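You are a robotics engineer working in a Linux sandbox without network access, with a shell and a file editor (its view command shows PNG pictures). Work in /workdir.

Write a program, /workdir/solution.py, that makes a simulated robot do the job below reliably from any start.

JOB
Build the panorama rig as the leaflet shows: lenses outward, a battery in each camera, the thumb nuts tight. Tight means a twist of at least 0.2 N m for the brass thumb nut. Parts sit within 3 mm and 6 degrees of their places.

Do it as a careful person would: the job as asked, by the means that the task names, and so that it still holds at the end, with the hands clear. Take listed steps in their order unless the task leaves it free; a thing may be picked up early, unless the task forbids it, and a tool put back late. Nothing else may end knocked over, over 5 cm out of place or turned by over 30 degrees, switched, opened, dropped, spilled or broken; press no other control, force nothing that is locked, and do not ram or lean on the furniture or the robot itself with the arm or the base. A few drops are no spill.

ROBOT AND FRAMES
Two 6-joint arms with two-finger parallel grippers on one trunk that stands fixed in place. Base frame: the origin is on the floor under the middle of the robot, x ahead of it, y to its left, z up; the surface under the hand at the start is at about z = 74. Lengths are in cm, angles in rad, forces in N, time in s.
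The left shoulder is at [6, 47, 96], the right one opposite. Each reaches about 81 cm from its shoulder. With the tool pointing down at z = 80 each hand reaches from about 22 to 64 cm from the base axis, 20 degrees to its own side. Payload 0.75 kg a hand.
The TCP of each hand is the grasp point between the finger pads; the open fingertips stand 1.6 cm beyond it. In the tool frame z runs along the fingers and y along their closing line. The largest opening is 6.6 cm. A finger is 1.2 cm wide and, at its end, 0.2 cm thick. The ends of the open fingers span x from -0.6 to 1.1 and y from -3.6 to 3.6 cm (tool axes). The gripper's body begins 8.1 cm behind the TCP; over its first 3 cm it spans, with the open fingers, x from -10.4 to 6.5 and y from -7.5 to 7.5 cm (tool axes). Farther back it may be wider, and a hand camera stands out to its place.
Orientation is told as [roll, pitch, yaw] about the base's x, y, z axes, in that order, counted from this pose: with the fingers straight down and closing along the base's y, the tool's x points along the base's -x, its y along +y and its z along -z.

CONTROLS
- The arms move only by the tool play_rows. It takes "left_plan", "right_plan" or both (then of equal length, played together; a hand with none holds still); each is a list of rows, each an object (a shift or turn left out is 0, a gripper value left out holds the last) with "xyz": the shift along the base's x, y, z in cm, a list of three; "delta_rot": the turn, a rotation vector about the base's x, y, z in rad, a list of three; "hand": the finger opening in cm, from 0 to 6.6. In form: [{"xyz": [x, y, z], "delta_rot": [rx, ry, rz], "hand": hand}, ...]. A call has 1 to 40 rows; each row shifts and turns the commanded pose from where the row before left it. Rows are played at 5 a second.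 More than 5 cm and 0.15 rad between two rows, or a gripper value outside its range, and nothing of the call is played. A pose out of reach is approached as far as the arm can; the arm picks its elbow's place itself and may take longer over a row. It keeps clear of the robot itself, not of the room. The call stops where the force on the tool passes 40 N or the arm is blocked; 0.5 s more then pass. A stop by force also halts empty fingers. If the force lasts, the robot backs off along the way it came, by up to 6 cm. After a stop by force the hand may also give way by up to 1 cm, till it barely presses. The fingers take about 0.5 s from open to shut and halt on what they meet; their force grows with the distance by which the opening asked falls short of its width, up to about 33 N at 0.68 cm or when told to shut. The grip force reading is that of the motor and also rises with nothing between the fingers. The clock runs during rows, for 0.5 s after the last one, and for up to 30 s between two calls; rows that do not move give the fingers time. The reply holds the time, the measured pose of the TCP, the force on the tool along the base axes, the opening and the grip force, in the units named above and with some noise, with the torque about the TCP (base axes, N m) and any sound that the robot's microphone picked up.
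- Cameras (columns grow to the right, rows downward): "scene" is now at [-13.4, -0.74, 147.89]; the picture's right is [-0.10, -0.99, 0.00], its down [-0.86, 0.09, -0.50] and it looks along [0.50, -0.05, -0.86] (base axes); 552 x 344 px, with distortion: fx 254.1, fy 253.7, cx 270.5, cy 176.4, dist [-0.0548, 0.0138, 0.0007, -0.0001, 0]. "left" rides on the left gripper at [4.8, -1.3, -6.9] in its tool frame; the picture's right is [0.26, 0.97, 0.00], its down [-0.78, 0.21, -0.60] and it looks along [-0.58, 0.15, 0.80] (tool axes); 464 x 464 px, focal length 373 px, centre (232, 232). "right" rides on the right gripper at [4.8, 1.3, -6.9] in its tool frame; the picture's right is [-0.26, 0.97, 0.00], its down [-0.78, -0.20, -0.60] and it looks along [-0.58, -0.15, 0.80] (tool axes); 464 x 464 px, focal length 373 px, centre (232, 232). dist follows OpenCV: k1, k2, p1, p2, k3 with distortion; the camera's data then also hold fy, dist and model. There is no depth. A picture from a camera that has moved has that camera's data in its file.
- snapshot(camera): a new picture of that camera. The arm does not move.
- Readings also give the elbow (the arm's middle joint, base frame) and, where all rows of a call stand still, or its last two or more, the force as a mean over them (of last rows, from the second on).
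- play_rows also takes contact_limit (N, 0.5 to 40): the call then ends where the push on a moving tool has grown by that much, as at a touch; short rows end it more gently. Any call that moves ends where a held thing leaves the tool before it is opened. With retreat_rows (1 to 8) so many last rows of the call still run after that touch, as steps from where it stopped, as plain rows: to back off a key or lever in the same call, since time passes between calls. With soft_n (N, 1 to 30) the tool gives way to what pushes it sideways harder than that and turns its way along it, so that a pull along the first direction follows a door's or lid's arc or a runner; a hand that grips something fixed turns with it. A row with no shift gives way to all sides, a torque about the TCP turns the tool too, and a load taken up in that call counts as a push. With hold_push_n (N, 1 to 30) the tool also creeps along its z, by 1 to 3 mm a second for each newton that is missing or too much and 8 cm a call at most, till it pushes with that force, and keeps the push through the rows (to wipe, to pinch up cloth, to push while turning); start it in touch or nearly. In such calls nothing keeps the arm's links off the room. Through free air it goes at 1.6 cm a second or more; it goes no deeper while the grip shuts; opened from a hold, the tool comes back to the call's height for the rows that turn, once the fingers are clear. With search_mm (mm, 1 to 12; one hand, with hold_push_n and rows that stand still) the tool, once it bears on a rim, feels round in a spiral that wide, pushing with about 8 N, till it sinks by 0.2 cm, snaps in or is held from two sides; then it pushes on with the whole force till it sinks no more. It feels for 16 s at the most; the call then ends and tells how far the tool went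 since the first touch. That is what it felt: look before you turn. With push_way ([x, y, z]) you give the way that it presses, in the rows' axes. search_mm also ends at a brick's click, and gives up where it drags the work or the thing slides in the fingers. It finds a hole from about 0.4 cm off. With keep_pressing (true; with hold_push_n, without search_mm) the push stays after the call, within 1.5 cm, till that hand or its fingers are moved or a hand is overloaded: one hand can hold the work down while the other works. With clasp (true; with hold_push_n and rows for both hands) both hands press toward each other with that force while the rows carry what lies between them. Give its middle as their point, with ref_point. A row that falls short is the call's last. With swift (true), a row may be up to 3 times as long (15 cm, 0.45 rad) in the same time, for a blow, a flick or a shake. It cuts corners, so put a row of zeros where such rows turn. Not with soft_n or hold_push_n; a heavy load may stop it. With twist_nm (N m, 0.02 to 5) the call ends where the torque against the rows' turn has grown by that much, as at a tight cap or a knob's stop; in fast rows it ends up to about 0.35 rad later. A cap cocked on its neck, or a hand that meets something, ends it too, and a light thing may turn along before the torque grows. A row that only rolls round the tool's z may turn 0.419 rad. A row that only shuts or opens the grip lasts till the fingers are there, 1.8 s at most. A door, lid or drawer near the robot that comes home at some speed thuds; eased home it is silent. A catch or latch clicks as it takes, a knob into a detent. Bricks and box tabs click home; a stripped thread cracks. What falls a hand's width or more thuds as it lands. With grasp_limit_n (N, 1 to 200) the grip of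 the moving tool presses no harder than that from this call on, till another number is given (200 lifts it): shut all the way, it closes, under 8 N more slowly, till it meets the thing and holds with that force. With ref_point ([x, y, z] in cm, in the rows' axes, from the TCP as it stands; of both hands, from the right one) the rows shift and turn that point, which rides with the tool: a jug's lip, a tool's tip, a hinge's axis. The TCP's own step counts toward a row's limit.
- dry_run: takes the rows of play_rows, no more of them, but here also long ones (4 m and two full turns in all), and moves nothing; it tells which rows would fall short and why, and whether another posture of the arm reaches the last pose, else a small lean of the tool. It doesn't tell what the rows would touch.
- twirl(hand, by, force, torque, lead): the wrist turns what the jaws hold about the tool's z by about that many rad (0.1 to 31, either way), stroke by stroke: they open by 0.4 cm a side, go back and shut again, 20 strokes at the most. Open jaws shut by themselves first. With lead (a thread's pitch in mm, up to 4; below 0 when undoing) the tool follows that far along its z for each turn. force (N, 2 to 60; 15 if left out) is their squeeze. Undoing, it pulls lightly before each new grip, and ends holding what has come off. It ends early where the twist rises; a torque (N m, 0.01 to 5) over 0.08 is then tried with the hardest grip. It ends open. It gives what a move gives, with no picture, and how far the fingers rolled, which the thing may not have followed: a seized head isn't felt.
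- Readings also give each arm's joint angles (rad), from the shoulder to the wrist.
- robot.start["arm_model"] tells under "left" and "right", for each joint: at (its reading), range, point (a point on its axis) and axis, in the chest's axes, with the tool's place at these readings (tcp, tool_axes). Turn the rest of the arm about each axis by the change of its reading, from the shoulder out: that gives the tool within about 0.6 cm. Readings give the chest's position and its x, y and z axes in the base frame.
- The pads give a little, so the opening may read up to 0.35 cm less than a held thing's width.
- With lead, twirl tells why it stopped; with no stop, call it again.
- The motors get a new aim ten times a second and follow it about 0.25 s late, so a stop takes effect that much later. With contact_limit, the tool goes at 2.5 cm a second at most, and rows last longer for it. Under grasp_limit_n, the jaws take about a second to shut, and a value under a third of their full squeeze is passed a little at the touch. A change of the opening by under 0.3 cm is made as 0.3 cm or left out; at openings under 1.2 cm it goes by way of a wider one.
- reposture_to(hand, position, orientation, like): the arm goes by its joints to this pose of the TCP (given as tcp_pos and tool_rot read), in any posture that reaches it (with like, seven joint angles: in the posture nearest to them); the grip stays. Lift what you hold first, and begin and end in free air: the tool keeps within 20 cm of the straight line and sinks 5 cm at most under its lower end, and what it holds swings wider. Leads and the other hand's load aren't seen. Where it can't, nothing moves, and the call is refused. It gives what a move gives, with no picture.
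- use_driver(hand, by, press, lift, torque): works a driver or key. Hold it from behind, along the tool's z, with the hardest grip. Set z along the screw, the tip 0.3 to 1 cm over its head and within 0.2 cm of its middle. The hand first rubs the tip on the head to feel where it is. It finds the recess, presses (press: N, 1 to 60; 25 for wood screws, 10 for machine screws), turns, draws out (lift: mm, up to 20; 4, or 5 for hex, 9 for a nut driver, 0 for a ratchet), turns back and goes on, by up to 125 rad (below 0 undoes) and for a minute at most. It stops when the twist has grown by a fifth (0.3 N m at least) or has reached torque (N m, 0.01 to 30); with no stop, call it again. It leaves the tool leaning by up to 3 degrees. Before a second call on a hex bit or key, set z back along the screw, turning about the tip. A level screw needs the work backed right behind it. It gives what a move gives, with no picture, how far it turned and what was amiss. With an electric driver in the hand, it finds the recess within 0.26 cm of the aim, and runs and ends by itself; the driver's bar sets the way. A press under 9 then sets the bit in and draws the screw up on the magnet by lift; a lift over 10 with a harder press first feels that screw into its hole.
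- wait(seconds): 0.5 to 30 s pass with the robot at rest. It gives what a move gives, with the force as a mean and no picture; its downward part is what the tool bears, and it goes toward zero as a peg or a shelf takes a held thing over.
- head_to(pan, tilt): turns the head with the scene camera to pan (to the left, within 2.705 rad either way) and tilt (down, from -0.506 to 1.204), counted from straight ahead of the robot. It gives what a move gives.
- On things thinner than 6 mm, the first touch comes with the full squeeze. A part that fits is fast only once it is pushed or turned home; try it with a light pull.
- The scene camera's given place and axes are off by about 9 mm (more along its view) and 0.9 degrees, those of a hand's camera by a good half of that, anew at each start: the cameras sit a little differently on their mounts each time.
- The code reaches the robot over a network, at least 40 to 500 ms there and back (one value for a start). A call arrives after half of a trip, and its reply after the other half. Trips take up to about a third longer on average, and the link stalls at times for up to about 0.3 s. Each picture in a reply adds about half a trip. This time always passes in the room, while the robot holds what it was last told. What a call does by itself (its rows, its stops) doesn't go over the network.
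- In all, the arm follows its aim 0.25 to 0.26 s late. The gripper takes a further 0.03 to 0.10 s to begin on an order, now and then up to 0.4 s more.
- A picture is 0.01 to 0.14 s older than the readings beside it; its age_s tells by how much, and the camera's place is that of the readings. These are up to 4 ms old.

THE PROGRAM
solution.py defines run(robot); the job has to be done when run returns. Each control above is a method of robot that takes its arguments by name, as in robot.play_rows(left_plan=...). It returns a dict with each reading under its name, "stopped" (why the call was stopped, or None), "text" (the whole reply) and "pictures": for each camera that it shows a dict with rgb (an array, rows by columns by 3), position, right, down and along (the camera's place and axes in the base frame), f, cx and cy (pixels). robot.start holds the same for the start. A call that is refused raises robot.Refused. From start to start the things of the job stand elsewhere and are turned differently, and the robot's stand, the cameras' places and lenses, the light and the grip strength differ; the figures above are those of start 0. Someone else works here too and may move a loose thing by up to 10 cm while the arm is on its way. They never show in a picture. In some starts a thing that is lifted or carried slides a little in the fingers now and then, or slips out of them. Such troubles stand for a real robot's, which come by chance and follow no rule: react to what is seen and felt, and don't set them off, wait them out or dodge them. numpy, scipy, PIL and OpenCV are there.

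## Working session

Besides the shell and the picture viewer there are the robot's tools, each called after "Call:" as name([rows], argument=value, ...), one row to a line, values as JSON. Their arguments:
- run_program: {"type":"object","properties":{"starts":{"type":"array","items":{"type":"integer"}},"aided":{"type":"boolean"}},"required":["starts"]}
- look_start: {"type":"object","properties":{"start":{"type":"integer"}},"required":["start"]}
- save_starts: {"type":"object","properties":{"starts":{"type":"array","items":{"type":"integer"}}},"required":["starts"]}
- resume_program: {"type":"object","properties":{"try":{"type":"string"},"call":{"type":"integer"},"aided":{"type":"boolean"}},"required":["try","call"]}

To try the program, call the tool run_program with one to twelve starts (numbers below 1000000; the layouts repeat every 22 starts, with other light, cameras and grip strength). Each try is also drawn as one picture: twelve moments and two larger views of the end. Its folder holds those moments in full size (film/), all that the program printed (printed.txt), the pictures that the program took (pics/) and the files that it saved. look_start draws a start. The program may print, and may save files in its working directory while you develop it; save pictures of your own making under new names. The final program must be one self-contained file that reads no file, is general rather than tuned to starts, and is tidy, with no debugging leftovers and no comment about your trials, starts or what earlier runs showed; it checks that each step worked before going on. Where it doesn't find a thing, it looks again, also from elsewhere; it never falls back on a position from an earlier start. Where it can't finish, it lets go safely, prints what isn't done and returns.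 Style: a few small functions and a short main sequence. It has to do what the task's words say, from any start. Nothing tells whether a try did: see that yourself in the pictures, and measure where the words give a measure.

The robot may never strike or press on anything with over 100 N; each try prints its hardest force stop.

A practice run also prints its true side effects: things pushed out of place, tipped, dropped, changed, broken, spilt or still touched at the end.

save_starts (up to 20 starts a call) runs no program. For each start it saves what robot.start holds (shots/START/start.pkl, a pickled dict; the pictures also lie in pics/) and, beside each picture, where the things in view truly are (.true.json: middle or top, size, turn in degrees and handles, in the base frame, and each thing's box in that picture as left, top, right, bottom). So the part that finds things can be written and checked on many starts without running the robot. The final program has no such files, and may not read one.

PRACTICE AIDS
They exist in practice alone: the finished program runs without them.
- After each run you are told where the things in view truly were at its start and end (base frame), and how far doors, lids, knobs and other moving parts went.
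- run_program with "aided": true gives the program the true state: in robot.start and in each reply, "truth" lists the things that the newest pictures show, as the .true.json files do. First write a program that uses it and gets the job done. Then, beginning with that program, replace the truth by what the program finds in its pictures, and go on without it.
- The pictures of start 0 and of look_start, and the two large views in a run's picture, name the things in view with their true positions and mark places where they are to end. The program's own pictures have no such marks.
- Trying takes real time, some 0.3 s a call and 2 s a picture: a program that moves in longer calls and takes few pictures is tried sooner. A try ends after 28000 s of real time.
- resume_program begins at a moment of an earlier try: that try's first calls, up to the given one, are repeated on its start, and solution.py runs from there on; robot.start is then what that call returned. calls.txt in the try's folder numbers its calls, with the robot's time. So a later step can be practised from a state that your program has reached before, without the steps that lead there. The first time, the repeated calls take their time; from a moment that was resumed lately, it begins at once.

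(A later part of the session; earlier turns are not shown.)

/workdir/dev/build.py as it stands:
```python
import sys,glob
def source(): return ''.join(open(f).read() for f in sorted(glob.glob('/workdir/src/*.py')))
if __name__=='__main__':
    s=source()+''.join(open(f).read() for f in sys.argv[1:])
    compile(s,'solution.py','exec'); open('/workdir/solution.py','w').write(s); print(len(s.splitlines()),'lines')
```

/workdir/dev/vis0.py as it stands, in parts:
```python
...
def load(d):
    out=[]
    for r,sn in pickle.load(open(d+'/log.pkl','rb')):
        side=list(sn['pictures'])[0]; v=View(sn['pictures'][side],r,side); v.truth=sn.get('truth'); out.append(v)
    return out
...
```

Call:
run_program(starts=[20,21,66,67,68,70,71,72,74,76,77,78])

```text
start 20: the program ran to its end; ended at 4349 s after 1542 calls; force stops 0; side effects: none; picture: runs/037_start20/film.png
truly, at the start (base frame, cm): rig base middle [52.0, -10.1, 79.9], turned 70.0 degrees; rig camera middle [46.0, 23.5, 78.1], turned -3.0 degrees; teal battery middle [67.3, 9.3, 74.5], turned -99.0 degrees; rig camera middle [58.7, 13.5, 78.1], turned -172.0 degrees; teal battery middle [33.1, 12.9, 76.5], turned 105.0 degrees; rig camera middle [45.6, 33.7, 76.3], turned -139.0 degrees; teal battery middle [44.0, 15.0, 76.5], turned 40.0 degrees; rig camera middle [52.3, 20.6, 78.1], turned -103.0 degrees; teal battery middle [36.7, -1.4, 76.5], turned 102.0 degrees; rig camera middle [56.6, 6.6, 78.1], turned 21.0 degrees; teal battery middle [56.1, 28.1, 76.5], turned -130.0 degrees; rig camera middle [33.8, 26.6, 78.1], turned -91.0 degrees; teal battery middle [36.8, -10.1, 76.5], turned -14.0 degrees; blue top plate middle [63.4, -45.7, 76.2], turned 8.0 degrees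; spacer tube middle [39.2, -26.9, 79.5], turned -88.0 degrees; spacer tube middle [39.4, -31.9, 79.5], turned -88.0 degrees
truly, at the end (base frame, cm): rig base middle [52.0, -30.3, 79.9], turned 170.0 degrees; rig camera middle [58.1, -31.3, 79.1], turned 80.0 degrees; teal battery middle [46.1, -29.4, 81.5], turned 80.0 degrees; rig camera middle [49.7, -24.4, 79.1], turned -160.0 degrees; rig camera middle [56.0, -25.4, 79.1], turned 140.0 degrees; teal battery middle [57.9, -31.2, 81.5], turned -100.0 degrees; rig camera middle [54.2, -36.2, 79.1], turned 20.0 degrees; teal battery middle [54.1, -35.9, 81.5], turned -160.0 degrees; rig camera middle [45.7, -29.3, 79.1], turned -100.0 degrees; teal battery middle [48.3, -34.9, 81.5], turned 140.0 degrees; rig camera middle [48.0, -35.1, 79.1], turned -40.0 degrees; blue top plate middle [52.2, -29.2, 84.6], turned 171.0 degrees; spacer tube middle [58.0, -35.3, 79.5], turned -131.0 degrees; spacer tube middle [53.3, -22.6, 79.5], turned -10.0 degrees; spacer tube middle [44.6, -33.0, 79.5], turned 112.0 degrees; brass thumb nut middle [44.6, -33.0, 85.1], turned -120.0 degrees
Setback: a battery was not found
Setback: a battery was not found
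Setback: no way was found to take a nut
Not done: 1 nut(s) to fit, 3 nut(s) to tighten

start 21: the program ran to its end; ended at 2711 s after 1213 calls; force stops 0; side effects: none; picture: runs/037_start21/film.png
truly, at the start (base frame, cm): rig base middle [48.0, -7.0, 79.9], turned -90.0 degrees; rig camera middle [43.3, 29.3, 78.1], turned -175.0 degrees; teal battery middle [26.2, -4.0, 75.7], turned 85.0 degrees; rig camera middle [58.6, 30.4, 78.1], turned 0.0 degrees; teal battery middle [38.2, 28.6, 76.5], turned -99.0 degrees; rig camera middle [34.0, -4.6, 78.1], turned -164.0 degrees; teal battery middle [28.2, -8.2, 76.5], turned -171.0 degrees; rig camera middle [50.4, 30.1, 78.1], turned -137.0 degrees; teal battery middle [58.0, 9.3, 76.5], turned -15.0 degrees; rig camera middle [56.1, 18.6, 78.1], turned -5.0 degrees; teal battery middle [42.9, 15.3, 76.5], turned -155.0 degrees; rig camera middle [42.3, 9.9, 78.1], turned -137.0 degrees; teal battery middle [28.7, 32.7, 76.5], turned 9.0 degrees; blue top plate middle [47.7, -27.8, 76.2], turned -99.0 degrees; spacer tube middle [33.5, -23.0, 79.5], turned -90.0 degrees; spacer tube middle [33.5, -28.0, 79.5], turned -90.0 degrees
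truly, at the end (base frame, cm): rig base middle [44.3, -27.0, 79.9], turned 50.0 degrees; rig camera middle [40.3, -31.8, 79.1], turned -39.0 degrees; rig camera middle [50.4, -28.1, 79.1], turned 81.0 degrees; rig camera middle [38.2, -25.9, 79.1], turned -100.0 degrees; rig camera middle [48.2, -22.2, 79.1], turned 140.0 degrees; teal battery middle [50.1, -28.0, 81.5], turned -100.0 degrees; rig camera middle [46.4, -32.9, 79.1], turned 21.0 degrees; teal battery middle [38.5, -26.0, 81.5], turned -100.0 degrees; rig camera middle [42.1, -21.2, 79.1], turned -160.0 degrees; blue top plate middle [45.1, -27.7, 84.6], turned 51.0 degrees; spacer tube middle [45.6, -19.3, 79.5], turned -10.0 degrees; spacer tube middle [50.4, -32.0, 79.5], turned -131.0 degrees; spacer tube middle [36.9, -29.7, 79.5], turned 110.0 degrees; brass thumb nut middle [37.0, -29.7, 84.5], turned 137.0 degrees; brass thumb nut middle [45.6, -19.3, 84.5], turned 44.0 degrees; brass thumb nut middle [50.3, -32.0, 84.5], turned -15.0 degrees
The rig is built and its nuts are tight.

start 66: the program ran to its end; ended at 2258 s after 1204 calls; force stops 0; side effects: none; picture: runs/037_start66/film.png
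truly, at the start (base frame, cm): rig base middle [48.0, -7.0, 79.9], turned -90.0 degrees; rig camera middle [45.4, 22.1, 78.1], turned 17.0 degrees; teal battery middle [43.4, 10.4, 76.5], turned 116.0 degrees; rig camera middle [60.5, 22.6, 78.1], turned -173.0 degrees; teal battery middle [37.1, 28.7, 76.5], turned 150.0 degrees; rig camera middle [32.0, -15.6, 78.1], turned -147.0 degrees; teal battery middle [39.8, 19.6, 76.5], turned 48.0 degrees; rig camera middle [51.8, 28.9, 78.1], turned -124.0 degrees; teal battery middle [29.5, -1.9, 76.5], turned 156.0 degrees; rig camera middle [65.3, 13.7, 75.5], turned 113.0 degrees; teal battery middle [58.1, 15.3, 76.5], turned 169.0 degrees; rig camera middle [29.6, 2.9, 78.1], turned -173.0 degrees; teal battery middle [36.8, 5.7, 76.5], turned 126.0 degrees; blue top plate middle [47.0, -26.6, 76.2], turned -78.0 degrees; spacer tube middle [33.5, -23.0, 79.5], turned -90.0 degrees; spacer tube middle [33.5, -28.0, 79.5], turned -90.0 degrees
truly, at the end (base frame, cm): rig base middle [45.9, -27.3, 79.9], turned 57.0 degrees; rig camera middle [42.5, -32.6, 79.1], turned -33.0 degrees; rig camera middle [43.0, -21.8, 79.1], turned -153.0 degrees; teal battery middle [51.8, -27.7, 81.5], turned 87.0 degrees; rig camera middle [52.2, -27.7, 79.1], turned 87.0 degrees; rig camera middle [49.2, -22.1, 79.1], turned 147.0 degrees; rig camera middle [48.7, -32.9, 79.1], turned 27.0 degrees; teal battery middle [40.0, -27.1, 81.5], turned -93.0 degrees; rig camera middle [39.7, -27.1, 79.1], turned -93.0 degrees; blue top plate middle [46.9, -28.0, 84.6], turned 57.0 degrees; spacer tube middle [46.2, -19.6, 79.5], turned -3.0 degrees; spacer tube middle [52.5, -31.6, 79.5], turned -122.0 degrees; spacer tube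 middle [38.9, -30.8, 79.5], turned 117.0 degrees; brass thumb nut middle [38.9, -30.9, 84.5], turned -34.0 degrees; brass thumb nut middle [52.4, -31.6, 84.5], turned 25.0 degrees; brass thumb nut middle [46.2, -19.5, 84.5], turned 135.0 degrees
The rig is built and its nuts are tight.

start 67: the program ran to its end; ended at 2096 s after 1147 calls; force stops 0; side effects: none; picture: runs/037_start67/film.png
truly, at the start (base frame, cm): rig base middle [49.1, -6.0, 79.9], turned 8.0 degrees; rig camera middle [39.7, 26.3, 78.1], turned -8.0 degrees; teal battery middle [26.4, 20.5, 75.7], turned -100.0 degrees; rig camera middle [48.5, 35.7, 77.7], turned 120.0 degrees; teal battery middle [59.8, 24.1, 76.5], turned -166.0 degrees; rig camera middle [30.5, -8.1, 78.1], turned -40.0 degrees; teal battery middle [41.4, 9.5, 76.5], turned 3.0 degrees; rig camera middle [52.7, 26.0, 78.1], turned -98.0 degrees; teal battery middle [28.3, 25.8, 76.5], turned -26.0 degrees; rig camera middle [43.5, 16.7, 78.1], turned 152.0 degrees; teal battery middle [38.4, 32.9, 76.5], turned 133.0 degrees; rig camera middle [31.2, 2.4, 78.1], turned 144.0 degrees; teal battery middle [58.3, 16.6, 76.5], turned 116.0 degrees; blue top plate middle [56.2, -27.9, 76.2], turned -179.0 degrees; spacer tube middle [33.5, -23.0, 79.5], turned -90.0 degrees; spacer tube middle [33.5, -28.0, 79.5], turned -90.0 degrees
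truly, at the end (base frame, cm): rig base middle [45.6, -28.2, 79.9], turned 174.0 degrees; rig camera middle [43.0, -22.5, 79.1], turned -156.0 degrees; teal battery middle [39.6, -27.6, 81.5], turned 84.0 degrees; rig camera middle [48.2, -33.9, 79.1], turned 24.0 degrees; rig camera middle [39.4, -27.5, 79.1], turned -96.0 degrees; rig camera middle [51.8, -28.8, 79.1], turned 85.0 degrees; rig camera middle [49.3, -23.1, 79.1], turned 145.0 degrees; teal battery middle [48.1, -33.7, 81.5], turned 25.0 degrees; rig camera middle [42.0, -33.3, 79.1], turned -35.0 degrees; teal battery middle [42.1, -33.1, 81.5], turned -35.0 degrees; blue top plate middle [44.6, -28.6, 84.6], turned -65.0 degrees; spacer tube middle [46.4, -20.4, 79.5], turned -91.0 degrees; spacer tube middle [51.9, -32.7, 79.5], turned -127.0 degrees; spacer tube middle [38.5, -31.4, 79.5], turned 115.0 degrees; brass thumb nut middle [38.5, -31.4, 84.5], turned 98.0 degrees; brass thumb nut middle [46.3, -20.4, 84.5], turned 111.0 degrees
The rig is built and its nuts are tight.

start 68: the program ran to its end; ended at 2845 s after 1238 calls; force stops 0; side effects: none; picture: runs/037_start68/film.png
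truly, at the start (base frame, cm): rig base middle [53.0, -7.0, 79.9], turned -90.0 degrees; rig camera middle [46.6, 28.2, 78.1], turned -118.0 degrees; teal battery middle [68.8, 18.2, 75.6], turned -8.0 degrees; rig camera middle [60.8, 38.5, 77.3], turned 85.0 degrees; teal battery middle [35.0, -3.6, 76.5], turned -147.0 degrees; rig camera middle [50.6, 11.4, 78.1], turned 101.0 degrees; teal battery middle [35.9, 32.8, 76.5], turned -10.0 degrees; rig camera middle [57.2, 26.9, 78.1], turned -54.0 degrees; teal battery middle [31.2, 28.2, 75.7], turned 92.0 degrees; rig camera middle [59.9, 20.4, 78.1], turned 155.0 degrees; teal battery middle [44.5, 13.3, 76.5], turned -135.0 degrees; rig camera middle [65.4, 7.9, 78.1], turned -167.0 degrees; teal battery middle [56.4, 12.4, 76.5], turned -172.0 degrees; blue top plate middle [64.6, -46.3, 76.2], turned 117.0 degrees; spacer tube middle [38.5, -23.0, 79.5], turned -90.0 degrees; spacer tube middle [38.5, -28.0, 79.5], turned -90.0 degrees
truly, at the end (base frame, cm): rig base middle [49.7, -29.2, 79.9], turned -70.0 degrees; rig camera middle [55.9, -30.3, 79.1], turned 81.0 degrees; teal battery middle [55.5, -30.2, 81.5], turned -99.0 degrees; rig camera middle [47.5, -23.3, 79.1], turned -160.0 degrees; teal battery middle [51.7, -34.7, 81.5], turned 20.0 degrees; rig camera middle [53.8, -24.4, 79.1], turned 140.0 degrees; teal battery middle [43.9, -28.1, 81.5], turned 80.0 degrees; rig camera middle [45.7, -34.0, 79.1], turned -39.0 degrees; rig camera middle [43.5, -28.1, 79.1], turned -100.0 degrees; teal battery middle [45.8, -33.8, 81.5], turned -40.0 degrees; rig camera middle [51.8, -35.1, 79.1], turned 20.0 degrees; blue top plate middle [50.6, -29.9, 84.6], turned 50.0 degrees; spacer tube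 middle [42.4, -31.8, 79.5], turned 109.0 degrees; spacer tube middle [55.8, -34.3, 79.5], turned -129.0 degrees; spacer tube middle [51.1, -21.5, 79.5], turned -10.0 degrees; brass thumb nut middle [55.7, -34.3, 84.5], turned -50.0 degrees
The rig is built and its nuts are tight.

start 70: the program ran to its end; ended at 2255 s after 1166 calls; force stops 0; side effects: none; picture: runs/037_start70/film.png
truly, at the start (base frame, cm): rig base middle [52.9, -9.4, 79.9], turned -92.0 degrees; rig camera middle [49.2, 25.5, 78.1], turned -103.0 degrees; teal battery middle [42.1, 33.2, 74.5], turned 18.0 degrees; rig camera middle [66.1, 23.7, 78.1], turned -23.0 degrees; teal battery middle [63.9, 14.3, 76.5], turned -85.0 degrees; rig camera middle [38.4, -6.5, 78.1], turned -5.0 degrees; teal battery middle [55.0, 3.0, 76.5], turned 51.0 degrees; rig camera middle [56.5, 23.3, 78.1], turned -171.0 degrees; teal battery middle [54.1, 29.2, 76.5], turned 17.0 degrees; rig camera middle [56.6, 10.8, 78.1], turned -47.0 degrees; teal battery middle [36.8, -0.7, 76.5], turned -64.0 degrees; rig camera middle [62.8, 35.3, 76.3], turned 163.0 degrees; teal battery middle [30.5, -16.4, 76.1], turned 172.0 degrees; blue top plate middle [58.9, -32.8, 76.2], turned -7.0 degrees; spacer tube middle [37.9, -25.0, 79.5], turned -92.0 degrees; spacer tube middle [37.7, -30.0, 79.5], turned -92.0 degrees
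truly, at the end (base frame, cm): rig base middle [48.2, -30.5, 79.9], turned 50.0 degrees; rig camera middle [52.3, -25.7, 79.1], turned 140.0 degrees; teal battery middle [44.4, -35.1, 81.5], turned 139.0 degrees; rig camera middle [46.2, -24.6, 79.1], turned -160.0 degrees; rig camera middle [44.2, -35.3, 79.1], turned -40.0 degrees; rig camera middle [42.1, -29.4, 79.1], turned -100.0 degrees; teal battery middle [42.5, -29.5, 81.5], turned 80.0 degrees; rig camera middle [54.5, -31.6, 79.1], turned 80.0 degrees; teal battery middle [50.4, -36.1, 81.5], turned -161.0 degrees; rig camera middle [50.4, -36.4, 79.1], turned 19.0 degrees; blue top plate middle [48.5, -29.5, 84.6], turned 170.0 degrees; spacer tube middle [49.6, -22.9, 79.5], turned -12.0 degrees; spacer tube middle [40.9, -33.1, 79.5], turned 109.0 degrees; brass thumb nut middle [49.6, -22.9, 84.5], turned 82.0 degrees; brass thumb nut middle [54.2, -35.6, 84.5], turned -149.0 degrees; brass thumb nut middle [40.9, -33.2, 84.5], turned 57.0 degrees
The rig is built and its nuts are tight.

start 71: the program ran to its end; ended at 2422 s after 1200 calls; force stops 0; side effects: none; picture: runs/037_start71/film.png
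truly, at the start (base frame, cm): rig base middle [52.0, -6.9, 79.9], turned -90.0 degrees; rig camera middle [45.4, 27.5, 78.1], turned -178.0 degrees; teal battery middle [39.0, 30.0, 76.5], turned -89.0 degrees; rig camera middle [56.9, 35.6, 77.7], turned 86.0 degrees; teal battery middle [49.3, 9.5, 76.5], turned -94.0 degrees; rig camera middle [33.9, 34.6, 77.8], turned -83.0 degrees; teal battery middle [50.2, 32.1, 76.5], turned 155.0 degrees; rig camera middle [56.7, 26.2, 78.1], turned -98.0 degrees; teal battery middle [55.3, 4.5, 76.5], turned -21.0 degrees; rig camera middle [63.5, 29.7, 78.1], turned -160.0 degrees; teal battery middle [47.2, 18.4, 76.5], turned 39.0 degrees; rig camera middle [55.7, 10.5, 78.1], turned 175.0 degrees; teal battery middle [36.3, -4.3, 76.5], turned 67.0 degrees; blue top plate middle [52.5, -29.8, 76.2], turned -70.0 degrees; spacer tube middle [37.5, -22.9, 79.5], turned -90.0 degrees; spacer tube middle [37.5, -27.9, 79.5], turned -90.0 degrees
truly, at the end (base frame, cm): rig base middle [48.2, -28.7, 79.9], turned 52.0 degrees; rig camera middle [44.4, -33.6, 79.1], turned -38.0 degrees; rig camera middle [54.5, -29.5, 79.1], turned 82.0 degrees; rig camera middle [42.0, -27.7, 79.1], turned -98.0 degrees; rig camera middle [45.9, -22.8, 79.1], turned -158.0 degrees; teal battery middle [44.6, -33.3, 81.5], turned 142.0 degrees; rig camera middle [52.0, -23.7, 79.1], turned 142.0 degrees; rig camera middle [50.6, -34.5, 79.1], turned 22.0 degrees; teal battery middle [50.5, -34.2, 81.5], turned 22.0 degrees; blue top plate middle [49.1, -29.3, 84.6], turned 52.0 degrees; spacer tube middle [49.4, -20.9, 79.5], turned -10.0 degrees; spacer tube middle [54.4, -33.4, 79.5], turned -129.0 degrees; spacer tube middle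 [41.0, -31.6, 79.5], turned 112.0 degrees; brass thumb nut middle [41.0, -31.6, 84.5], turned -21.0 degrees; brass thumb nut middle [49.3, -20.9, 84.5], turned 130.0 degrees; brass thumb nut middle [54.4, -33.5, 84.5], turned -127.0 degrees
The rig is built and its nuts are tight.

start 72: the program ran to its end; ended at 2316 s after 1183 calls; force stops 0; side effects: none; picture: runs/037_start72/film.png
truly, at the start (base frame, cm): rig base middle [55.9, -1.1, 79.9], turned -15.0 degrees; rig camera middle [45.0, 32.1, 78.1], turned 61.0 degrees; teal battery middle [31.2, 30.3, 75.7], turned 82.0 degrees; rig camera middle [51.0, 44.0, 77.3], turned -147.0 degrees; teal battery middle [39.0, 37.9, 76.5], turned -126.0 degrees; rig camera middle [46.7, 18.6, 78.1], turned 123.0 degrees; teal battery middle [35.8, 0.4, 76.5], turned 12.0 degrees; rig camera middle [55.3, 25.8, 78.1], turned -170.0 degrees; teal battery middle [32.8, 13.7, 76.5], turned 82.0 degrees; rig camera middle [38.4, 6.8, 78.1], turned -168.0 degrees; teal battery middle [38.3, -6.1, 76.5], turned -118.0 degrees; rig camera middle [65.0, 20.2, 78.1], turned 68.0 degrees; teal battery middle [59.1, 20.3, 76.5], turned -34.0 degrees; blue top plate middle [53.5, -24.9, 76.2], turned -70.0 degrees; spacer tube middle [38.5, -18.0, 79.5], turned -90.0 degrees; spacer tube middle [38.5, -23.0, 79.5], turned -90.0 degrees
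truly, at the end (base frame, cm): rig base middle [48.3, -29.7, 79.9], turned 52.0 degrees; rig camera middle [42.1, -28.8, 79.1], turned -98.0 degrees; teal battery middle [52.0, -24.9, 81.5], turned -38.0 degrees; rig camera middle [44.5, -34.6, 79.1], turned -38.0 degrees; teal battery middle [44.7, -34.4, 81.5], turned -39.0 degrees; rig camera middle [46.0, -23.9, 79.1], turned -158.0 degrees; teal battery middle [54.3, -30.5, 81.5], turned -98.0 degrees; rig camera middle [52.1, -24.7, 79.1], turned 142.0 degrees; rig camera middle [54.6, -30.5, 79.1], turned 82.0 degrees; teal battery middle [50.6, -35.1, 81.5], turned -156.0 degrees; rig camera middle [50.7, -35.4, 79.1], turned 23.0 degrees; teal battery middle [42.4, -28.9, 81.5], turned 82.0 degrees; blue top plate middle [49.3, -30.3, 84.6], turned 52.0 degrees; spacer tube middle [49.4, -21.9, 79.5], turned -155.0 degrees; spacer tube middle [54.6, -34.4, 79.5], turned -128.0 degrees; spacer tube middle [41.1, -32.6, 79.5], turned 112.0 degrees
The rig is built and its nuts are tight.

start 74: the program ran to its end; ended at 2410 s after 1261 calls; force stops 0; side effects: none; picture: runs/037_start74/film.png
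truly, at the start (base frame, cm): rig base middle [53.0, -2.0, 79.9], turned -90.0 degrees; rig camera middle [44.1, 35.6, 78.1], turned 179.0 degrees; teal battery middle [44.6, 22.7, 76.5], turned -44.0 degrees; rig camera middle [57.4, 12.8, 78.1], turned -123.0 degrees; teal battery middle [65.3, 13.6, 76.5], turned -27.0 degrees; rig camera middle [33.6, 35.5, 78.1], turned -95.0 degrees; teal battery middle [66.2, 32.6, 75.7], turned -95.0 degrees; rig camera middle [51.7, 31.4, 78.1], turned -82.0 degrees; teal battery middle [32.6, -2.2, 76.5], turned -58.0 degrees; rig camera middle [62.5, 21.7, 78.1], turned -74.0 degrees; teal battery middle [30.7, 28.8, 75.7], turned 81.0 degrees; rig camera middle [60.5, 37.0, 78.1], turned -164.0 degrees; teal battery middle [37.1, -4.9, 76.5], turned 42.0 degrees; blue top plate middle [53.5, -24.9, 76.2], turned -70.0 degrees; spacer tube middle [38.5, -18.0, 79.5], turned -90.0 degrees; spacer tube middle [38.5, -23.0, 79.5], turned -90.0 degrees
truly, at the end (base frame, cm): rig base middle [48.4, -33.9, 79.9], turned 46.0 degrees; rig camera middle [42.4, -32.5, 79.1], turned -104.0 degrees; teal battery middle [54.1, -35.3, 81.5], turned -104.0 degrees; rig camera middle [50.1, -39.9, 79.1], turned 16.0 degrees; teal battery middle [42.7, -32.6, 81.5], turned 75.0 degrees; rig camera middle [52.8, -29.4, 79.1], turned 137.0 degrees; teal battery middle [44.3, -38.2, 81.5], turned -44.0 degrees; rig camera middle [44.1, -38.4, 79.1], turned -44.0 degrees; teal battery middle [50.0, -39.6, 81.5], turned -164.0 degrees; rig camera middle [46.7, -27.9, 79.1], turned -164.0 degrees; teal battery middle [52.6, -29.6, 81.5], turned -43.0 degrees; rig camera middle [54.5, -35.4, 79.1], turned 76.0 degrees; blue top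 plate middle [49.3, -34.8, 84.6], turned 46.0 degrees; spacer tube middle [50.3, -26.3, 79.5], turned -83.0 degrees; spacer tube middle [54.2, -39.3, 79.5], turned -136.0 degrees; spacer tube middle [41.0, -36.0, 79.5], turned 106.0 degrees
The rig is built and its nuts are tight.

start 76: the program ran to its end; ended at 2601 s after 1280 calls; force stops 0; side effects: none; picture: runs/037_start76/film.png
truly, at the start (base frame, cm): rig base middle [47.3, -1.8, 79.9], turned -90.0 degrees; rig camera middle [41.6, 30.0, 78.1], turned -126.0 degrees; teal battery middle [27.4, 34.3, 76.5], turned -94.0 degrees; rig camera middle [26.9, 7.5, 78.1], turned -93.0 degrees; teal battery middle [33.9, 38.0, 76.5], turned -134.0 degrees; rig camera middle [67.6, 34.1, 77.3], turned 116.0 degrees; teal battery middle [38.7, 17.9, 76.5], turned 40.0 degrees; rig camera middle [52.2, 31.2, 78.1], turned -98.0 degrees; teal battery middle [57.7, 27.6, 76.5], turned 44.0 degrees; rig camera middle [54.1, 37.5, 78.1], turned -10.0 degrees; teal battery middle [43.9, 20.3, 76.5], turned -57.0 degrees; rig camera middle [46.9, 13.5, 78.1], turned 171.0 degrees; teal battery middle [42.1, 37.9, 76.5], turned -42.0 degrees; blue top plate middle [47.6, -24.7, 76.2], turned -70.0 degrees; spacer tube middle [32.7, -17.7, 79.5], turned -90.0 degrees; spacer tube middle [32.7, -22.7, 79.5], turned -90.0 degrees
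truly, at the end (base frame, cm): rig base middle [44.3, -25.4, 79.9], turned 58.0 degrees; rig camera middle [50.6, -25.6, 79.1], turned 88.0 degrees; rig camera middle [38.0, -25.1, 79.1], turned -92.0 degrees; rig camera middle [47.3, -31.0, 79.1], turned 27.0 degrees; teal battery middle [38.4, -25.1, 81.5], turned 88.0 degrees; rig camera middle [41.5, -19.8, 79.1], turned -152.0 degrees; rig camera middle [47.7, -20.1, 79.1], turned 147.0 degrees; rig camera middle [41.0, -30.7, 79.1], turned -32.0 degrees; blue top plate middle [45.2, -26.1, 84.6], turned 58.0 degrees; spacer tube middle [44.6, -17.6, 79.5], turned -5.0 degrees; spacer tube middle [51.0, -29.6, 79.5], turned -123.0 degrees; spacer tube middle [37.4, -29.0, 79.5], turned 117.0 degrees; brass thumb nut middle [50.9, -29.6, 84.5], turned 112.0 degrees; brass thumb nut middle [44.7, -17.6, 84.5], turned 144.0 degrees; brass thumb nut middle [37.4, -29.0, 84.5], turned 54.0 degrees; peg holder middle [32.4, -23.1, 76.3], turned -92.0 degrees
The rig is built and its nuts are tight.

start 77: the program ran to its end; ended at 2337 s after 1251 calls; force stops 0; side effects: none; picture: runs/037_start77/film.png
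truly, at the start (base frame, cm): rig base middle [52.9, -0.1, 79.9], turned -90.0 degrees; rig camera middle [46.6, 33.8, 78.1], turned 44.0 degrees; teal battery middle [34.4, 9.7, 76.5], turned 51.0 degrees; rig camera middle [63.8, 14.9, 78.1], turned 93.0 degrees; teal battery middle [33.5, 18.1, 76.5], turned 83.0 degrees; rig camera middle [51.9, 43.7, 75.5], turned -136.0 degrees; teal battery middle [68.2, 25.4, 74.5], turned -105.0 degrees; rig camera middle [57.5, 32.9, 78.1], turned -98.0 degrees; teal battery middle [37.4, 35.1, 76.5], turned -56.0 degrees; rig camera middle [47.4, 18.3, 78.1], turned 111.0 degrees; teal battery middle [34.2, 27.4, 76.5], turned 43.0 degrees; rig camera middle [35.4, 2.3, 78.1], turned 19.0 degrees; teal battery middle [64.6, 23.6, 76.5], turned 22.0 degrees; blue top plate middle [54.8, -21.7, 76.2], turned 21.0 degrees; spacer tube middle [38.5, -16.2, 79.5], turned -90.0 degrees; spacer tube middle [38.5, -21.2, 79.5], turned -90.0 degrees
truly, at the end (base frame, cm): rig base middle [49.9, -32.6, 79.9], turned 48.0 degrees; rig camera middle [56.1, -33.9, 79.1], turned 78.0 degrees; rig camera middle [48.1, -26.5, 79.1], turned -162.0 degrees; rig camera middle [51.8, -38.5, 79.1], turned 18.0 degrees; teal battery middle [55.7, -33.9, 81.5], turned -102.0 degrees; rig camera middle [45.8, -37.2, 79.1], turned -42.0 degrees; rig camera middle [54.1, -27.9, 79.1], turned 138.0 degrees; teal battery middle [46.0, -36.9, 81.5], turned 138.0 degrees; rig camera middle [43.8, -31.2, 79.1], turned -102.0 degrees; teal battery middle [51.7, -38.2, 81.5], turned -162.0 degrees; blue top plate middle [50.2, -31.5, 84.6], turned 168.0 degrees; spacer tube middle [51.6, -24.8, 79.5], turned -14.0 degrees; spacer tube middle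 [55.7, -37.7, 79.5], turned -134.0 degrees; spacer tube middle [42.5, -35.0, 79.5], turned 107.0 degrees; brass thumb nut middle [51.6, -24.9, 84.5], turned 134.0 degrees; brass thumb nut middle [42.5, -34.9, 84.5], turned 92.0 degrees
The rig is built and its nuts are tight.

start 78: the program ran to its end; ended at 2700 s after 1258 calls; force stops 0; side effects: none; picture: runs/037_start78/film.png
truly, at the start (base frame, cm): rig base middle [53.0, -2.0, 79.9], turned -90.0 degrees; rig camera middle [49.7, 31.0, 78.1], turned -84.0 degrees; teal battery middle [64.4, 15.5, 76.5], turned -25.0 degrees; rig camera middle [51.2, 19.2, 78.1], turned 79.0 degrees; teal battery middle [33.3, 27.7, 76.5], turned -78.0 degrees; rig camera middle [50.1, 43.2, 75.5], turned 169.0 degrees; teal battery middle [59.6, 41.2, 75.6], turned -6.0 degrees; rig camera middle [57.0, 29.2, 78.1], turned 0.0 degrees; teal battery middle [38.7, -9.0, 76.5], turned -148.0 degrees; rig camera middle [57.1, 16.1, 78.1], turned -73.0 degrees; teal battery middle [30.8, -7.2, 76.1], turned 160.0 degrees; rig camera middle [41.9, 36.3, 78.1], turned 13.0 degrees; teal battery middle [39.8, 8.5, 76.5], turned 25.0 degrees; blue top plate middle [53.5, -24.9, 76.2], turned -70.0 degrees; spacer tube middle [38.5, -18.0, 79.5], turned -90.0 degrees; spacer tube middle [38.5, -23.0, 79.5], turned -90.0 degrees
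truly, at the end (base frame, cm): rig base middle [49.0, -32.1, 79.9], turned 47.0 degrees; rig camera middle [47.2, -26.1, 79.1], turned -163.0 degrees; teal battery middle [54.9, -33.4, 81.5], turned -103.0 degrees; rig camera middle [55.2, -33.5, 79.1], turned 76.0 degrees; rig camera middle [50.8, -38.1, 79.1], turned 16.0 degrees; teal battery middle [45.0, -36.5, 81.5], turned -43.0 degrees; rig camera middle [44.8, -36.7, 79.1], turned -43.0 degrees; teal battery middle [50.8, -37.8, 81.5], turned -164.0 degrees; rig camera middle [53.3, -27.5, 79.1], turned 137.0 degrees; rig camera middle [43.0, -30.7, 79.1], turned -103.0 degrees; teal battery middle [43.2, -30.8, 81.5], turned 77.0 degrees; blue top plate middle [49.8, -32.7, 84.6], turned 47.0 degrees; spacer tube middle [50.8, -24.4, 79.5], turned -14.0 degrees; spacer tube middle [54.8, -37.4, 79.5], turned -134.0 degrees; spacer tube middle [41.5, -34.3, 79.5], turned 107.0 degrees; brass thumb nut middle [54.7, -37.4, 84.5], turned -47.0 degrees
The rig is built and its nuts are tight.
```

View /workdir/runs/037_start20/film.png

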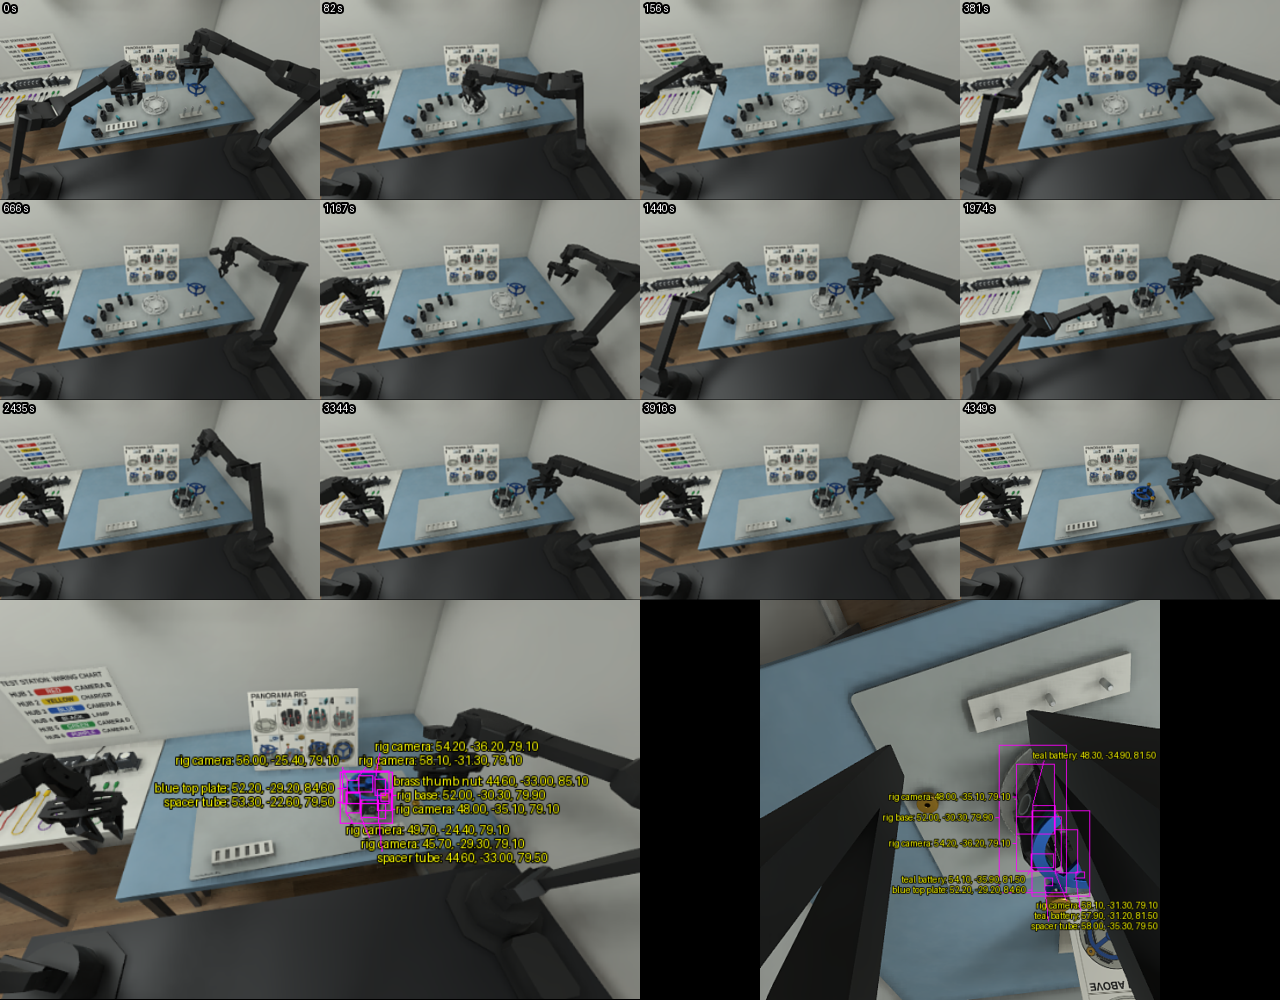

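```bash
cd /workdir; md5sum solution.py final_037.py; ls runs/037_start20 runs/037_start20/film; cat runs/037_start20/printed.txt; head -5 runs/037_start20/calls.txt | cut -c1-250; grep -n -i "stop\|left the tool" runs/037_start20/calls.txt | cut -c1-200 | head -20; python3 - <<'E'
import json
for t in json.load(open('/workdir/shots/20/pics/000_scene.true.json'))['things'] if __import__('os').path.exists('/workdir/shots/20') else []: print(t['name'],t['centre'])
E
```

```text
dfa095e9937ee8b3495529e442e4892a  solution.py
dfa095e9937ee8b3495529e442e4892a  final_037.py
runs/037_start20:
calls.txt
film
film.png
pics
printed.txt
solution.py

runs/037_start20/film:
00_0s.png
01_82s.png
02_156s.png
03_381s.png
04_666s.png
05_1167s.png
06_1440s.png
07_1974s.png
08_2435s.png
09_3344s.png
10_3916s.png
11_4349s.png
Setback: a battery was not found
Setback: a battery was not found
Setback: no way was found to take a nut
Not done: 1 nut(s) to fit, 3 nut(s) to tighten
1 1.7 s play_rows
2 2.7 s reposture_to
3 8.9 s play_rows
4 10.6 s play_rows
5 12.4 s play_rows
```

```bash
cd /workdir; python3 dev/build.py dev/tail0.py
```

```text
1875 lines
```

Call:
run_program(starts=[20,42])

```text
start 20: the program ran to its end; ended at 5142 s after 1578 calls; force stops 1, the hardest at 40 N; side effects: none; picture: runs/038_start20/film.png
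truly, at the start (base frame, cm): rig base middle [52.0, -10.1, 79.9], turned 70.0 degrees; rig camera middle [46.0, 23.5, 78.1], turned -3.0 degrees; teal battery middle [67.3, 9.3, 74.5], turned -99.0 degrees; rig camera middle [58.7, 13.5, 78.1], turned -172.0 degrees; teal battery middle [33.1, 12.9, 76.5], turned 105.0 degrees; rig camera middle [45.6, 33.7, 76.3], turned -139.0 degrees; teal battery middle [44.0, 15.0, 76.5], turned 40.0 degrees; rig camera middle [52.3, 20.6, 78.1], turned -103.0 degrees; teal battery middle [36.7, -1.4, 76.5], turned 102.0 degrees; rig camera middle [56.6, 6.6, 78.1], turned 21.0 degrees; teal battery middle [56.1, 28.1, 76.5], turned -130.0 degrees; rig camera middle [33.8, 26.6, 78.1], turned -91.0 degrees; teal battery middle [36.8, -10.1, 76.5], turned -14.0 degrees; blue top plate middle [63.4, -45.7, 76.2], turned 8.0 degrees; spacer tube middle [39.2, -26.9, 79.5], turned -88.0 degrees; spacer tube middle [39.4, -31.9, 79.5], turned -88.0 degrees
truly, at the end (base frame, cm): rig base middle [52.0, -30.3, 79.9], turned 170.0 degrees; rig camera middle [45.9, 31.6, 77.6], turned 18.0 degrees; teal battery middle [67.3, 9.3, 74.5], turned -99.0 degrees; rig camera middle [45.8, -29.3, 79.1], turned -100.0 degrees; teal battery middle [33.1, 12.9, 76.5], turned 105.0 degrees; rig camera middle [44.6, 35.7, 76.3], turned 128.0 degrees; teal battery middle [44.0, 15.0, 76.5], turned 40.0 degrees; rig camera middle [56.1, -25.5, 79.1], turned 140.0 degrees; teal battery middle [40.1, -0.9, 75.3], turned 85.0 degrees; rig camera middle [48.0, -35.1, 79.1], turned -40.0 degrees; teal battery middle [56.1, 28.1, 76.5], turned -130.0 degrees; rig camera middle [58.1, -31.4, 79.1], turned 81.0 degrees; teal battery middle [36.8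, -10.1, 76.5], turned -14.0 degrees; blue top plate middle [63.4, -45.7, 76.2], turned 8.0 degrees; spacer tube middle [39.2, -26.9, 79.5], turned -88.0 degrees; spacer tube middle [39.4, -31.9, 79.5], turned -88.0 degrees
Setback: a camera was not found
Setback: a camera was not found
Setback: a camera was not found
Not done: 2 camera(s) to fit, 6 battery(s) to fit, 3 tube(s) to fit, 1 plate(s) to fit, 3 nut(s) to fit, 3 nut(s) to tighten

start 42: the program ran to its end; ended at 34237 s after 10398 calls; force stops 0; side effects: none; picture: runs/038_start42/film.png
truly, at the start (base frame, cm): rig base middle [52.0, -10.1, 79.9], turned 70.0 degrees; rig camera middle [46.0, 23.5, 78.1], turned -3.0 degrees; teal battery middle [67.3, 9.3, 74.5], turned -99.0 degrees; rig camera middle [58.7, 13.5, 78.1], turned -172.0 degrees; teal battery middle [33.1, 12.9, 76.5], turned 105.0 degrees; rig camera middle [45.6, 33.7, 76.3], turned -139.0 degrees; teal battery middle [44.0, 14.9, 76.5], turned 40.0 degrees; rig camera middle [52.3, 20.6, 78.1], turned -103.0 degrees; teal battery middle [36.7, -1.4, 76.5], turned 102.0 degrees; rig camera middle [56.6, 6.5, 78.1], turned 21.0 degrees; teal battery middle [56.1, 28.1, 76.5], turned -130.0 degrees; rig camera middle [33.8, 26.5, 78.1], turned -91.0 degrees; teal battery middle [36.8, -10.1, 76.5], turned -14.0 degrees; blue top plate middle [63.4, -45.7, 76.2], turned 8.0 degrees; spacer tube middle [39.2, -26.9, 79.5], turned -88.0 degrees; spacer tube middle [39.4, -31.9, 79.5], turned -88.0 degrees
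truly, at the end (base frame, cm): rig base middle [51.8, -30.2, 79.9], turned 170.0 degrees; rig camera middle [49.6, -24.3, 79.1], turned -159.0 degrees; teal battery middle [67.3, 9.3, 74.5], turned -99.0 degrees; rig camera middle [58.7, 13.5, 78.1], turned -172.0 degrees; teal battery middle [33.1, 12.9, 76.5], turned 105.0 degrees; rig camera middle [47.9, -35.0, 79.1], turned -40.0 degrees; teal battery middle [39.8, 6.3, 76.5], turned -95.0 degrees; rig camera middle [57.9, -31.3, 79.1], turned 81.0 degrees; teal battery middle [36.7, -1.4, 76.5], turned 102.0 degrees; rig camera middle [56.6, 5.9, 78.1], turned 37.0 degrees; teal battery middle [56.1, 28.1, 76.5], turned -130.0 degrees; rig camera middle [45.7, -29.2, 79.1], turned -100.0 degrees; teal battery middle [36.8, -10.1, 76.5], turned -14.0 degrees; blue top plate middle [63.4, -45.7, 76.2], turned 8.0 degrees; spacer tube middle [39.2, -26.9, 79.5], turned -88.0 degrees; spacer tube middle [39.4, -31.9, 79.5], turned -88.0 degrees
Setback: a camera would not go into its place
Setback: a camera was not found
Setback: a camera was not found
Not done: 2 camera(s) to fit, 6 battery(s) to fit, 3 tube(s) to fit, 1 plate(s) to fit, 3 nut(s) to fit, 3 nut(s) to tighten
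```

```bash
cd /workdir; cp final_037.py solution.py; for s in 20 42; do echo "== $s"; grep -E "NOT SEATED|MISSED|LOST|GAVE UP|STOP|SETBACK|UNSEATED|ADOPTED|ADRIFT|UNREACH|REFUSED|BLOCKED|landing|leg |park |search|site" runs/038_start$s/log.txt | cut -c1-170 | head -48; done
```

```text
== 20
[92] search {'camera': 6, 'battery': 6} [array([55.93,  7.61, 77.95]), array([33.56, 26.83, 78.22]), array([45.55, 24.34, 78.13])]
[103] search {'camera': 6, 'battery': 6} [array([33.56, 26.83, 78.22]), array([45.63, 24.28, 78.2 ]), array([52.01, 20.87, 78.36])]
[114] search {'camera': 6, 'battery': 6} [array([45.39, 33.93, 76.55]), array([52.06, 21.36, 78.12]), array([45.68, 24.47, 78.27])]
[125] search {'camera': 6, 'battery': 6} [array([45.36, 24.15, 78.09]), array([58.14, 13.84, 78.14]), array([51.98, 21.04, 78.08])]
[158] search {'camera': 6, 'battery': 6} [array([45.39, 24.12, 78.08]), array([58.2 , 13.85, 78.39]), array([51.78, 21.24, 77.99])]
[168] search {'camera': 6, 'battery': 6} [array([58.15, 13.79, 78.12]), array([66.69, 10.28, 75.08]), array([36.33, -9.65, 76.52])]
[179] search {'camera': 6, 'battery': 6} [array([52.08, 20.96, 78.21]), array([36.33, -9.65, 76.52]), array([55.62, 28.56, 76.71])]
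[213] search {'camera': 6, 'battery': 6} [array([52.08, 20.96, 78.21]), array([36.33, -9.65, 76.52]), array([55.62, 28.56, 76.71])]
[224] search {'camera': 4, 'battery': 6} [array([36.33, -9.65, 76.52]), array([55.43, 28.66, 76.93]), array([66.82,  9.8 , 74.46])]
[235] search {'camera': 4, 'battery': 5} [array([36.21, -0.9 , 76.54]), array([55.43, 28.66, 76.93]), array([66.82,  9.8 , 74.46])]
[235] site [ 51.5  -29.75  74.8 ] 48.66017365361534
[235] leg base [51.53 -9.55 74.8 ] right -> [ 51.5  -29.75  74.8 ] 0
[251] leg camera [52.1  20.97 78.17] left -> [35.   -2.25 78.1 ] None
[266] ADRIFT left [ 0.48  6.82 -1.4   0.33  2.2   0.11]
[267] STOP left stopped in row 9 (left hand): the force on the tool passed its limit at 40 N (the readings are from after the stop); the commanded pose is now the measure
[269] LOST camera [34.86 -4.21 78.1 ]
[269] search {'camera': 5, 'battery': 5} [array([34.86, -4.21, 78.1 ])]
[274] ADRIFT right [ 0.8   3.61 -5.67 -0.41  2.98  0.86]
[285] search {'camera': 4, 'battery': 4} [array([32.77, 28.71, 77.28]), array([45.43, 24.26, 77.09]), array([55.54,  7.43, 77.69])]
[297] search {'camera': 3, 'battery': 2} [array([55.5 ,  7.06, 78.25]), array([49.24, 22.85, 77.08]), array([45.31, 24.25, 77.86])]
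[308] search {'camera': 3, 'battery': 2} [array([45.94, 22.77, 75.92]), array([66.59,  9.82, 75.07]), array([43.36, 15.71, 77.12])]
[341] search {'camera': 3, 'battery': 2} [array([45.62, 24.52, 78.3 ]), array([45.93, 22.78, 75.87]), array([43.34, 15.54, 76.48])]
[351] search {'camera': 3, 'battery': 2} [array([ 59.82, -36.54,  77.85]), array([ 68.35, -38.59,  76.21]), array([43.48, 15.64, 77.01])]
[363] search {'camera': 3, 'battery': 2} [array([43.48, 15.64, 77.01]), array([66.6 ,  9.92, 75.07]), array([66.62,  9.94, 75.08])]
[396] search {'camera': 3, 'battery': 2} [array([43.48, 15.64, 77.01]), array([66.6 ,  9.92, 75.07]), array([66.62,  9.94, 75.08])]
[408] search {'camera': 2, 'battery': 2} [array([66.61,  9.94, 75.08]), array([73.76, 48.04, 76.36]), array([66.6 , 10.11, 75.21])]
[420] search {'camera': 2, 'battery': 2} [array([67.35, -1.79, 90.35])]
[420] leg camera [58.41 13.81 78.21] left -> [43.   -7.25 78.1 ] None
[436] leg camera [43.32 -7.31 77.89] right -> [ 45.79 -28.79  79.15] 0
[440] leg camera [43.02 -7.7  78.15] right -> [ 45.79 -28.79  79.15] 0
[456] leg camera [55.96  7.4  78.35] left -> [43.   -7.25 78.1 ] None
[459] leg camera [55.91  8.13 78.03] left -> [43.   -7.25 78.1 ] None
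[474] leg camera [43.24 -7.49 77.91] right -> [ 47.92 -34.36  79.15] 0
[490] leg camera [45.2  33.83 76.69] left -> [ 35.75 -17.25  78.1 ] None
[493] LOST camera [45.2  33.83 76.69]
[493] search {'camera': 3, 'battery': 2} [array([45.2 , 33.83, 76.69])]
[504] search {'camera': 3, 'battery': 2} [array([45.41, 24.65, 78.38]), array([33.26, 27.02, 78.07]), array([33.26, 27.02, 78.07])]
[515] search {'camera': 2, 'battery': 2} [array([27.47, 17.01, 75.84]), array([39.79, -1.13, 77.76]), array([67.54,  9.47, 74.49])]
[527] search {'camera': 2, 'battery': 2} [array([67.03,  9.58, 74.51]), array([67.04,  9.58, 74.52]), array([67.01,  9.54, 74.45])]
[560] search {'camera': 2, 'battery': 2} [array([43.41, 15.2 , 76.77]), array([67.01,  9.87, 74.78]), array([66.64, 10.16, 75.33])]
[570] search {'camera': 2, 'battery': 2} [array([74.75, 47.19, 77.31]), array([66.69, 10.1 , 75.25]), array([66.63, 10.12, 75.33])]
[581] search {'camera': 2, 'battery': 2} [array([66.69, 10.1 , 75.25]), array([66.63, 10.12, 75.34])]
[615] search {'camera': 2, 'battery': 2} [array([66.69, 10.1 , 75.25]), array([66.63, 10.12, 75.34])]
[626] search {'camera': 2, 'battery': 2} []
[626] leg camera [33.27 27.03 78.05] left -> [43.   -7.25 78.1 ] None
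[639] leg camera [42.96 -7.49 77.97] right -> [ 57.53 -30.7   79.17] 1
[657] park camera [30.87 -0.43 76.02] left -> [47.25 25.25 76.81] (4.6, 4.6, 0.0)
[675] park camera [47.82 25.53 76.81] left -> [52.75 42.25 76.01] (4.6, 4.6, 0.0)
== 42
[92] search {'camera': 6, 'battery': 6, 'nut': 2} [array([33.13, 25.68, 78.22]), array([45.17, 22.92, 78.18]), array([45.25, 22.18, 78.63])]
[103] search {'camera': 6, 'battery': 6, 'nut': 2} [array([35.99, -9.5 , 76.45]), array([35.85, -0.79, 76.54]), array([ 41.23, -49.65,  75.68])]
[114] search {'camera': 6, 'battery': 4, 'nut': 2} [array([ 41.22, -49.66,  75.67]), array([ 45.59, -56.96,  75.02])]
[126] search {'camera': 6, 'battery': 4} []
[159] search {'camera': 6, 'battery': 4} []
[192] search {'camera': 6, 'battery': 4} []
[192] site [ 51.25 -29.25  74.8 ] 48.60684108230034
[192] leg base [51.22 -9.23 74.8 ] right -> [ 51.25 -29.25  74.8 ] 0
[208] search {'camera': 6, 'battery': 4} []
[241] search {'camera': 5, 'battery': 2} [array([32.75, 27.21, 78.11]), array([57.54, 14.01, 78.2 ]), array([57.54, 14.01, 78.2 ])]
[252] search {'camera': 4, 'battery': 2} [array([57.54, 14.01, 78.2 ]), array([57.55, 14.01, 78.2 ]), array([57.54, 14.01, 78.2 ])]
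[263] search {'camera': 4, 'battery': 2} [array([45.12, 14.11, 78.25]), array([45.12, 14.12, 78.24]), array([45.12, 14.12, 78.24])]
[274] search {'camera': 4, 'battery': 2} [array([49.51, 47.54, 78.09]), array([40.72, 49.37, 76.29])]
[285] search {'camera': 4, 'battery': 2} []
[319] search {'camera': 4, 'battery': 2} []
[319] leg camera [51.26 21.32 78.17] left -> [43.  -5.  78.1] None
[322] LOST camera [51.26 21.32 78.17]
[322] search {'camera': 5, 'battery': 2} [array([51.26, 21.32, 78.17])]
[333] search {'camera': 5, 'battery': 1} [array([57.81,  2.03, 77.65]), array([58.21,  1.01, 77.08]), array([59.7 , -4.31, 75.92])]
[344] search {'camera': 5, 'battery': 1} [array([ 32.86, -16.04,  75.86]), array([29.16,  8.87, 75.69])]
[355] search {'camera': 5} [array([46.87, 29.91, 78.86]), array([ 41.63, -43.89,  77.72])]
[389] search {'camera': 5} [array([ 56.1 , -42.03,  76.82]), array([ 41.63, -43.89,  77.72])]
[402] search {'camera': 5} [array([ 44.47, -40.23,  89.01])]
[413] search {'camera': 5} []
[446] search {'camera': 5} []
[446] leg camera [45.39 33.25 77.15] left -> [43.  -5.  78.1] None
[449] leg camera [46.3  34.54 77.14] left -> [43.  -5.  78.1] None
[467] LOST camera [43.27 -5.53 78.1 ]
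[467] search {'camera': 6} [array([43.27, -5.53, 78.1 ])]
[478] search {'camera': 3} [array([52.77, 18.56, 77.31]), array([53.5 , 20.29, 75.84]), array([57.36, 12.2 , 77.21])]
[490] search {'camera': 3} [array([68.55,  7.85, 75.55]), array([67.44,  9.18, 76.52])]
[501] search {'camera': 3} [array([ 61.37, -39.8 ,  77.09])]
[535] search {'camera': 2} [array([51.68, 48.29, 77.12])]
[546] search {'camera': 2} []
[580] search {'camera': 2} []
[580] leg camera [41.42 -5.34 78.16] right -> [ 47.59 -33.98  79.14] 1
[600] leg camera [40.67  5.96 78.13] right -> [ 49.18 -23.79  79.2 ] 4
[617] leg camera [32.67 27.89 77.65] left -> [43.  -5.  78.1] None
[620] LOST camera [32.67 27.89 77.65]
[620] search {'camera': 3} [array([32.67, 27.89, 77.65])]
[631] search {'camera': 3} [array([59.79, 15.41, 77.3 ]), array([40.92, 46.28, 78.38])]
[642] search {'camera': 3} [array([56.1 , -3.49, 77.19]), array([56.21,  4.4 , 79.26]), array([55.55, -6.11, 76.27])]
[653] search {'camera': 3} [array([28.23,  1.68, 76.71]), array([40.92, 46.28, 78.38])]
[686] search {'camera': 3} []
[708] ADRIFT right [ 1.    4.21 -7.26 -0.02  5.    0.19]
[723] search {'camera': 3} []
[723] leg camera [55.39  7.75 78.09] left -> [43.  -5.  78.1] None
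[726] LOST camera [55.39  7.75 78.09]
```

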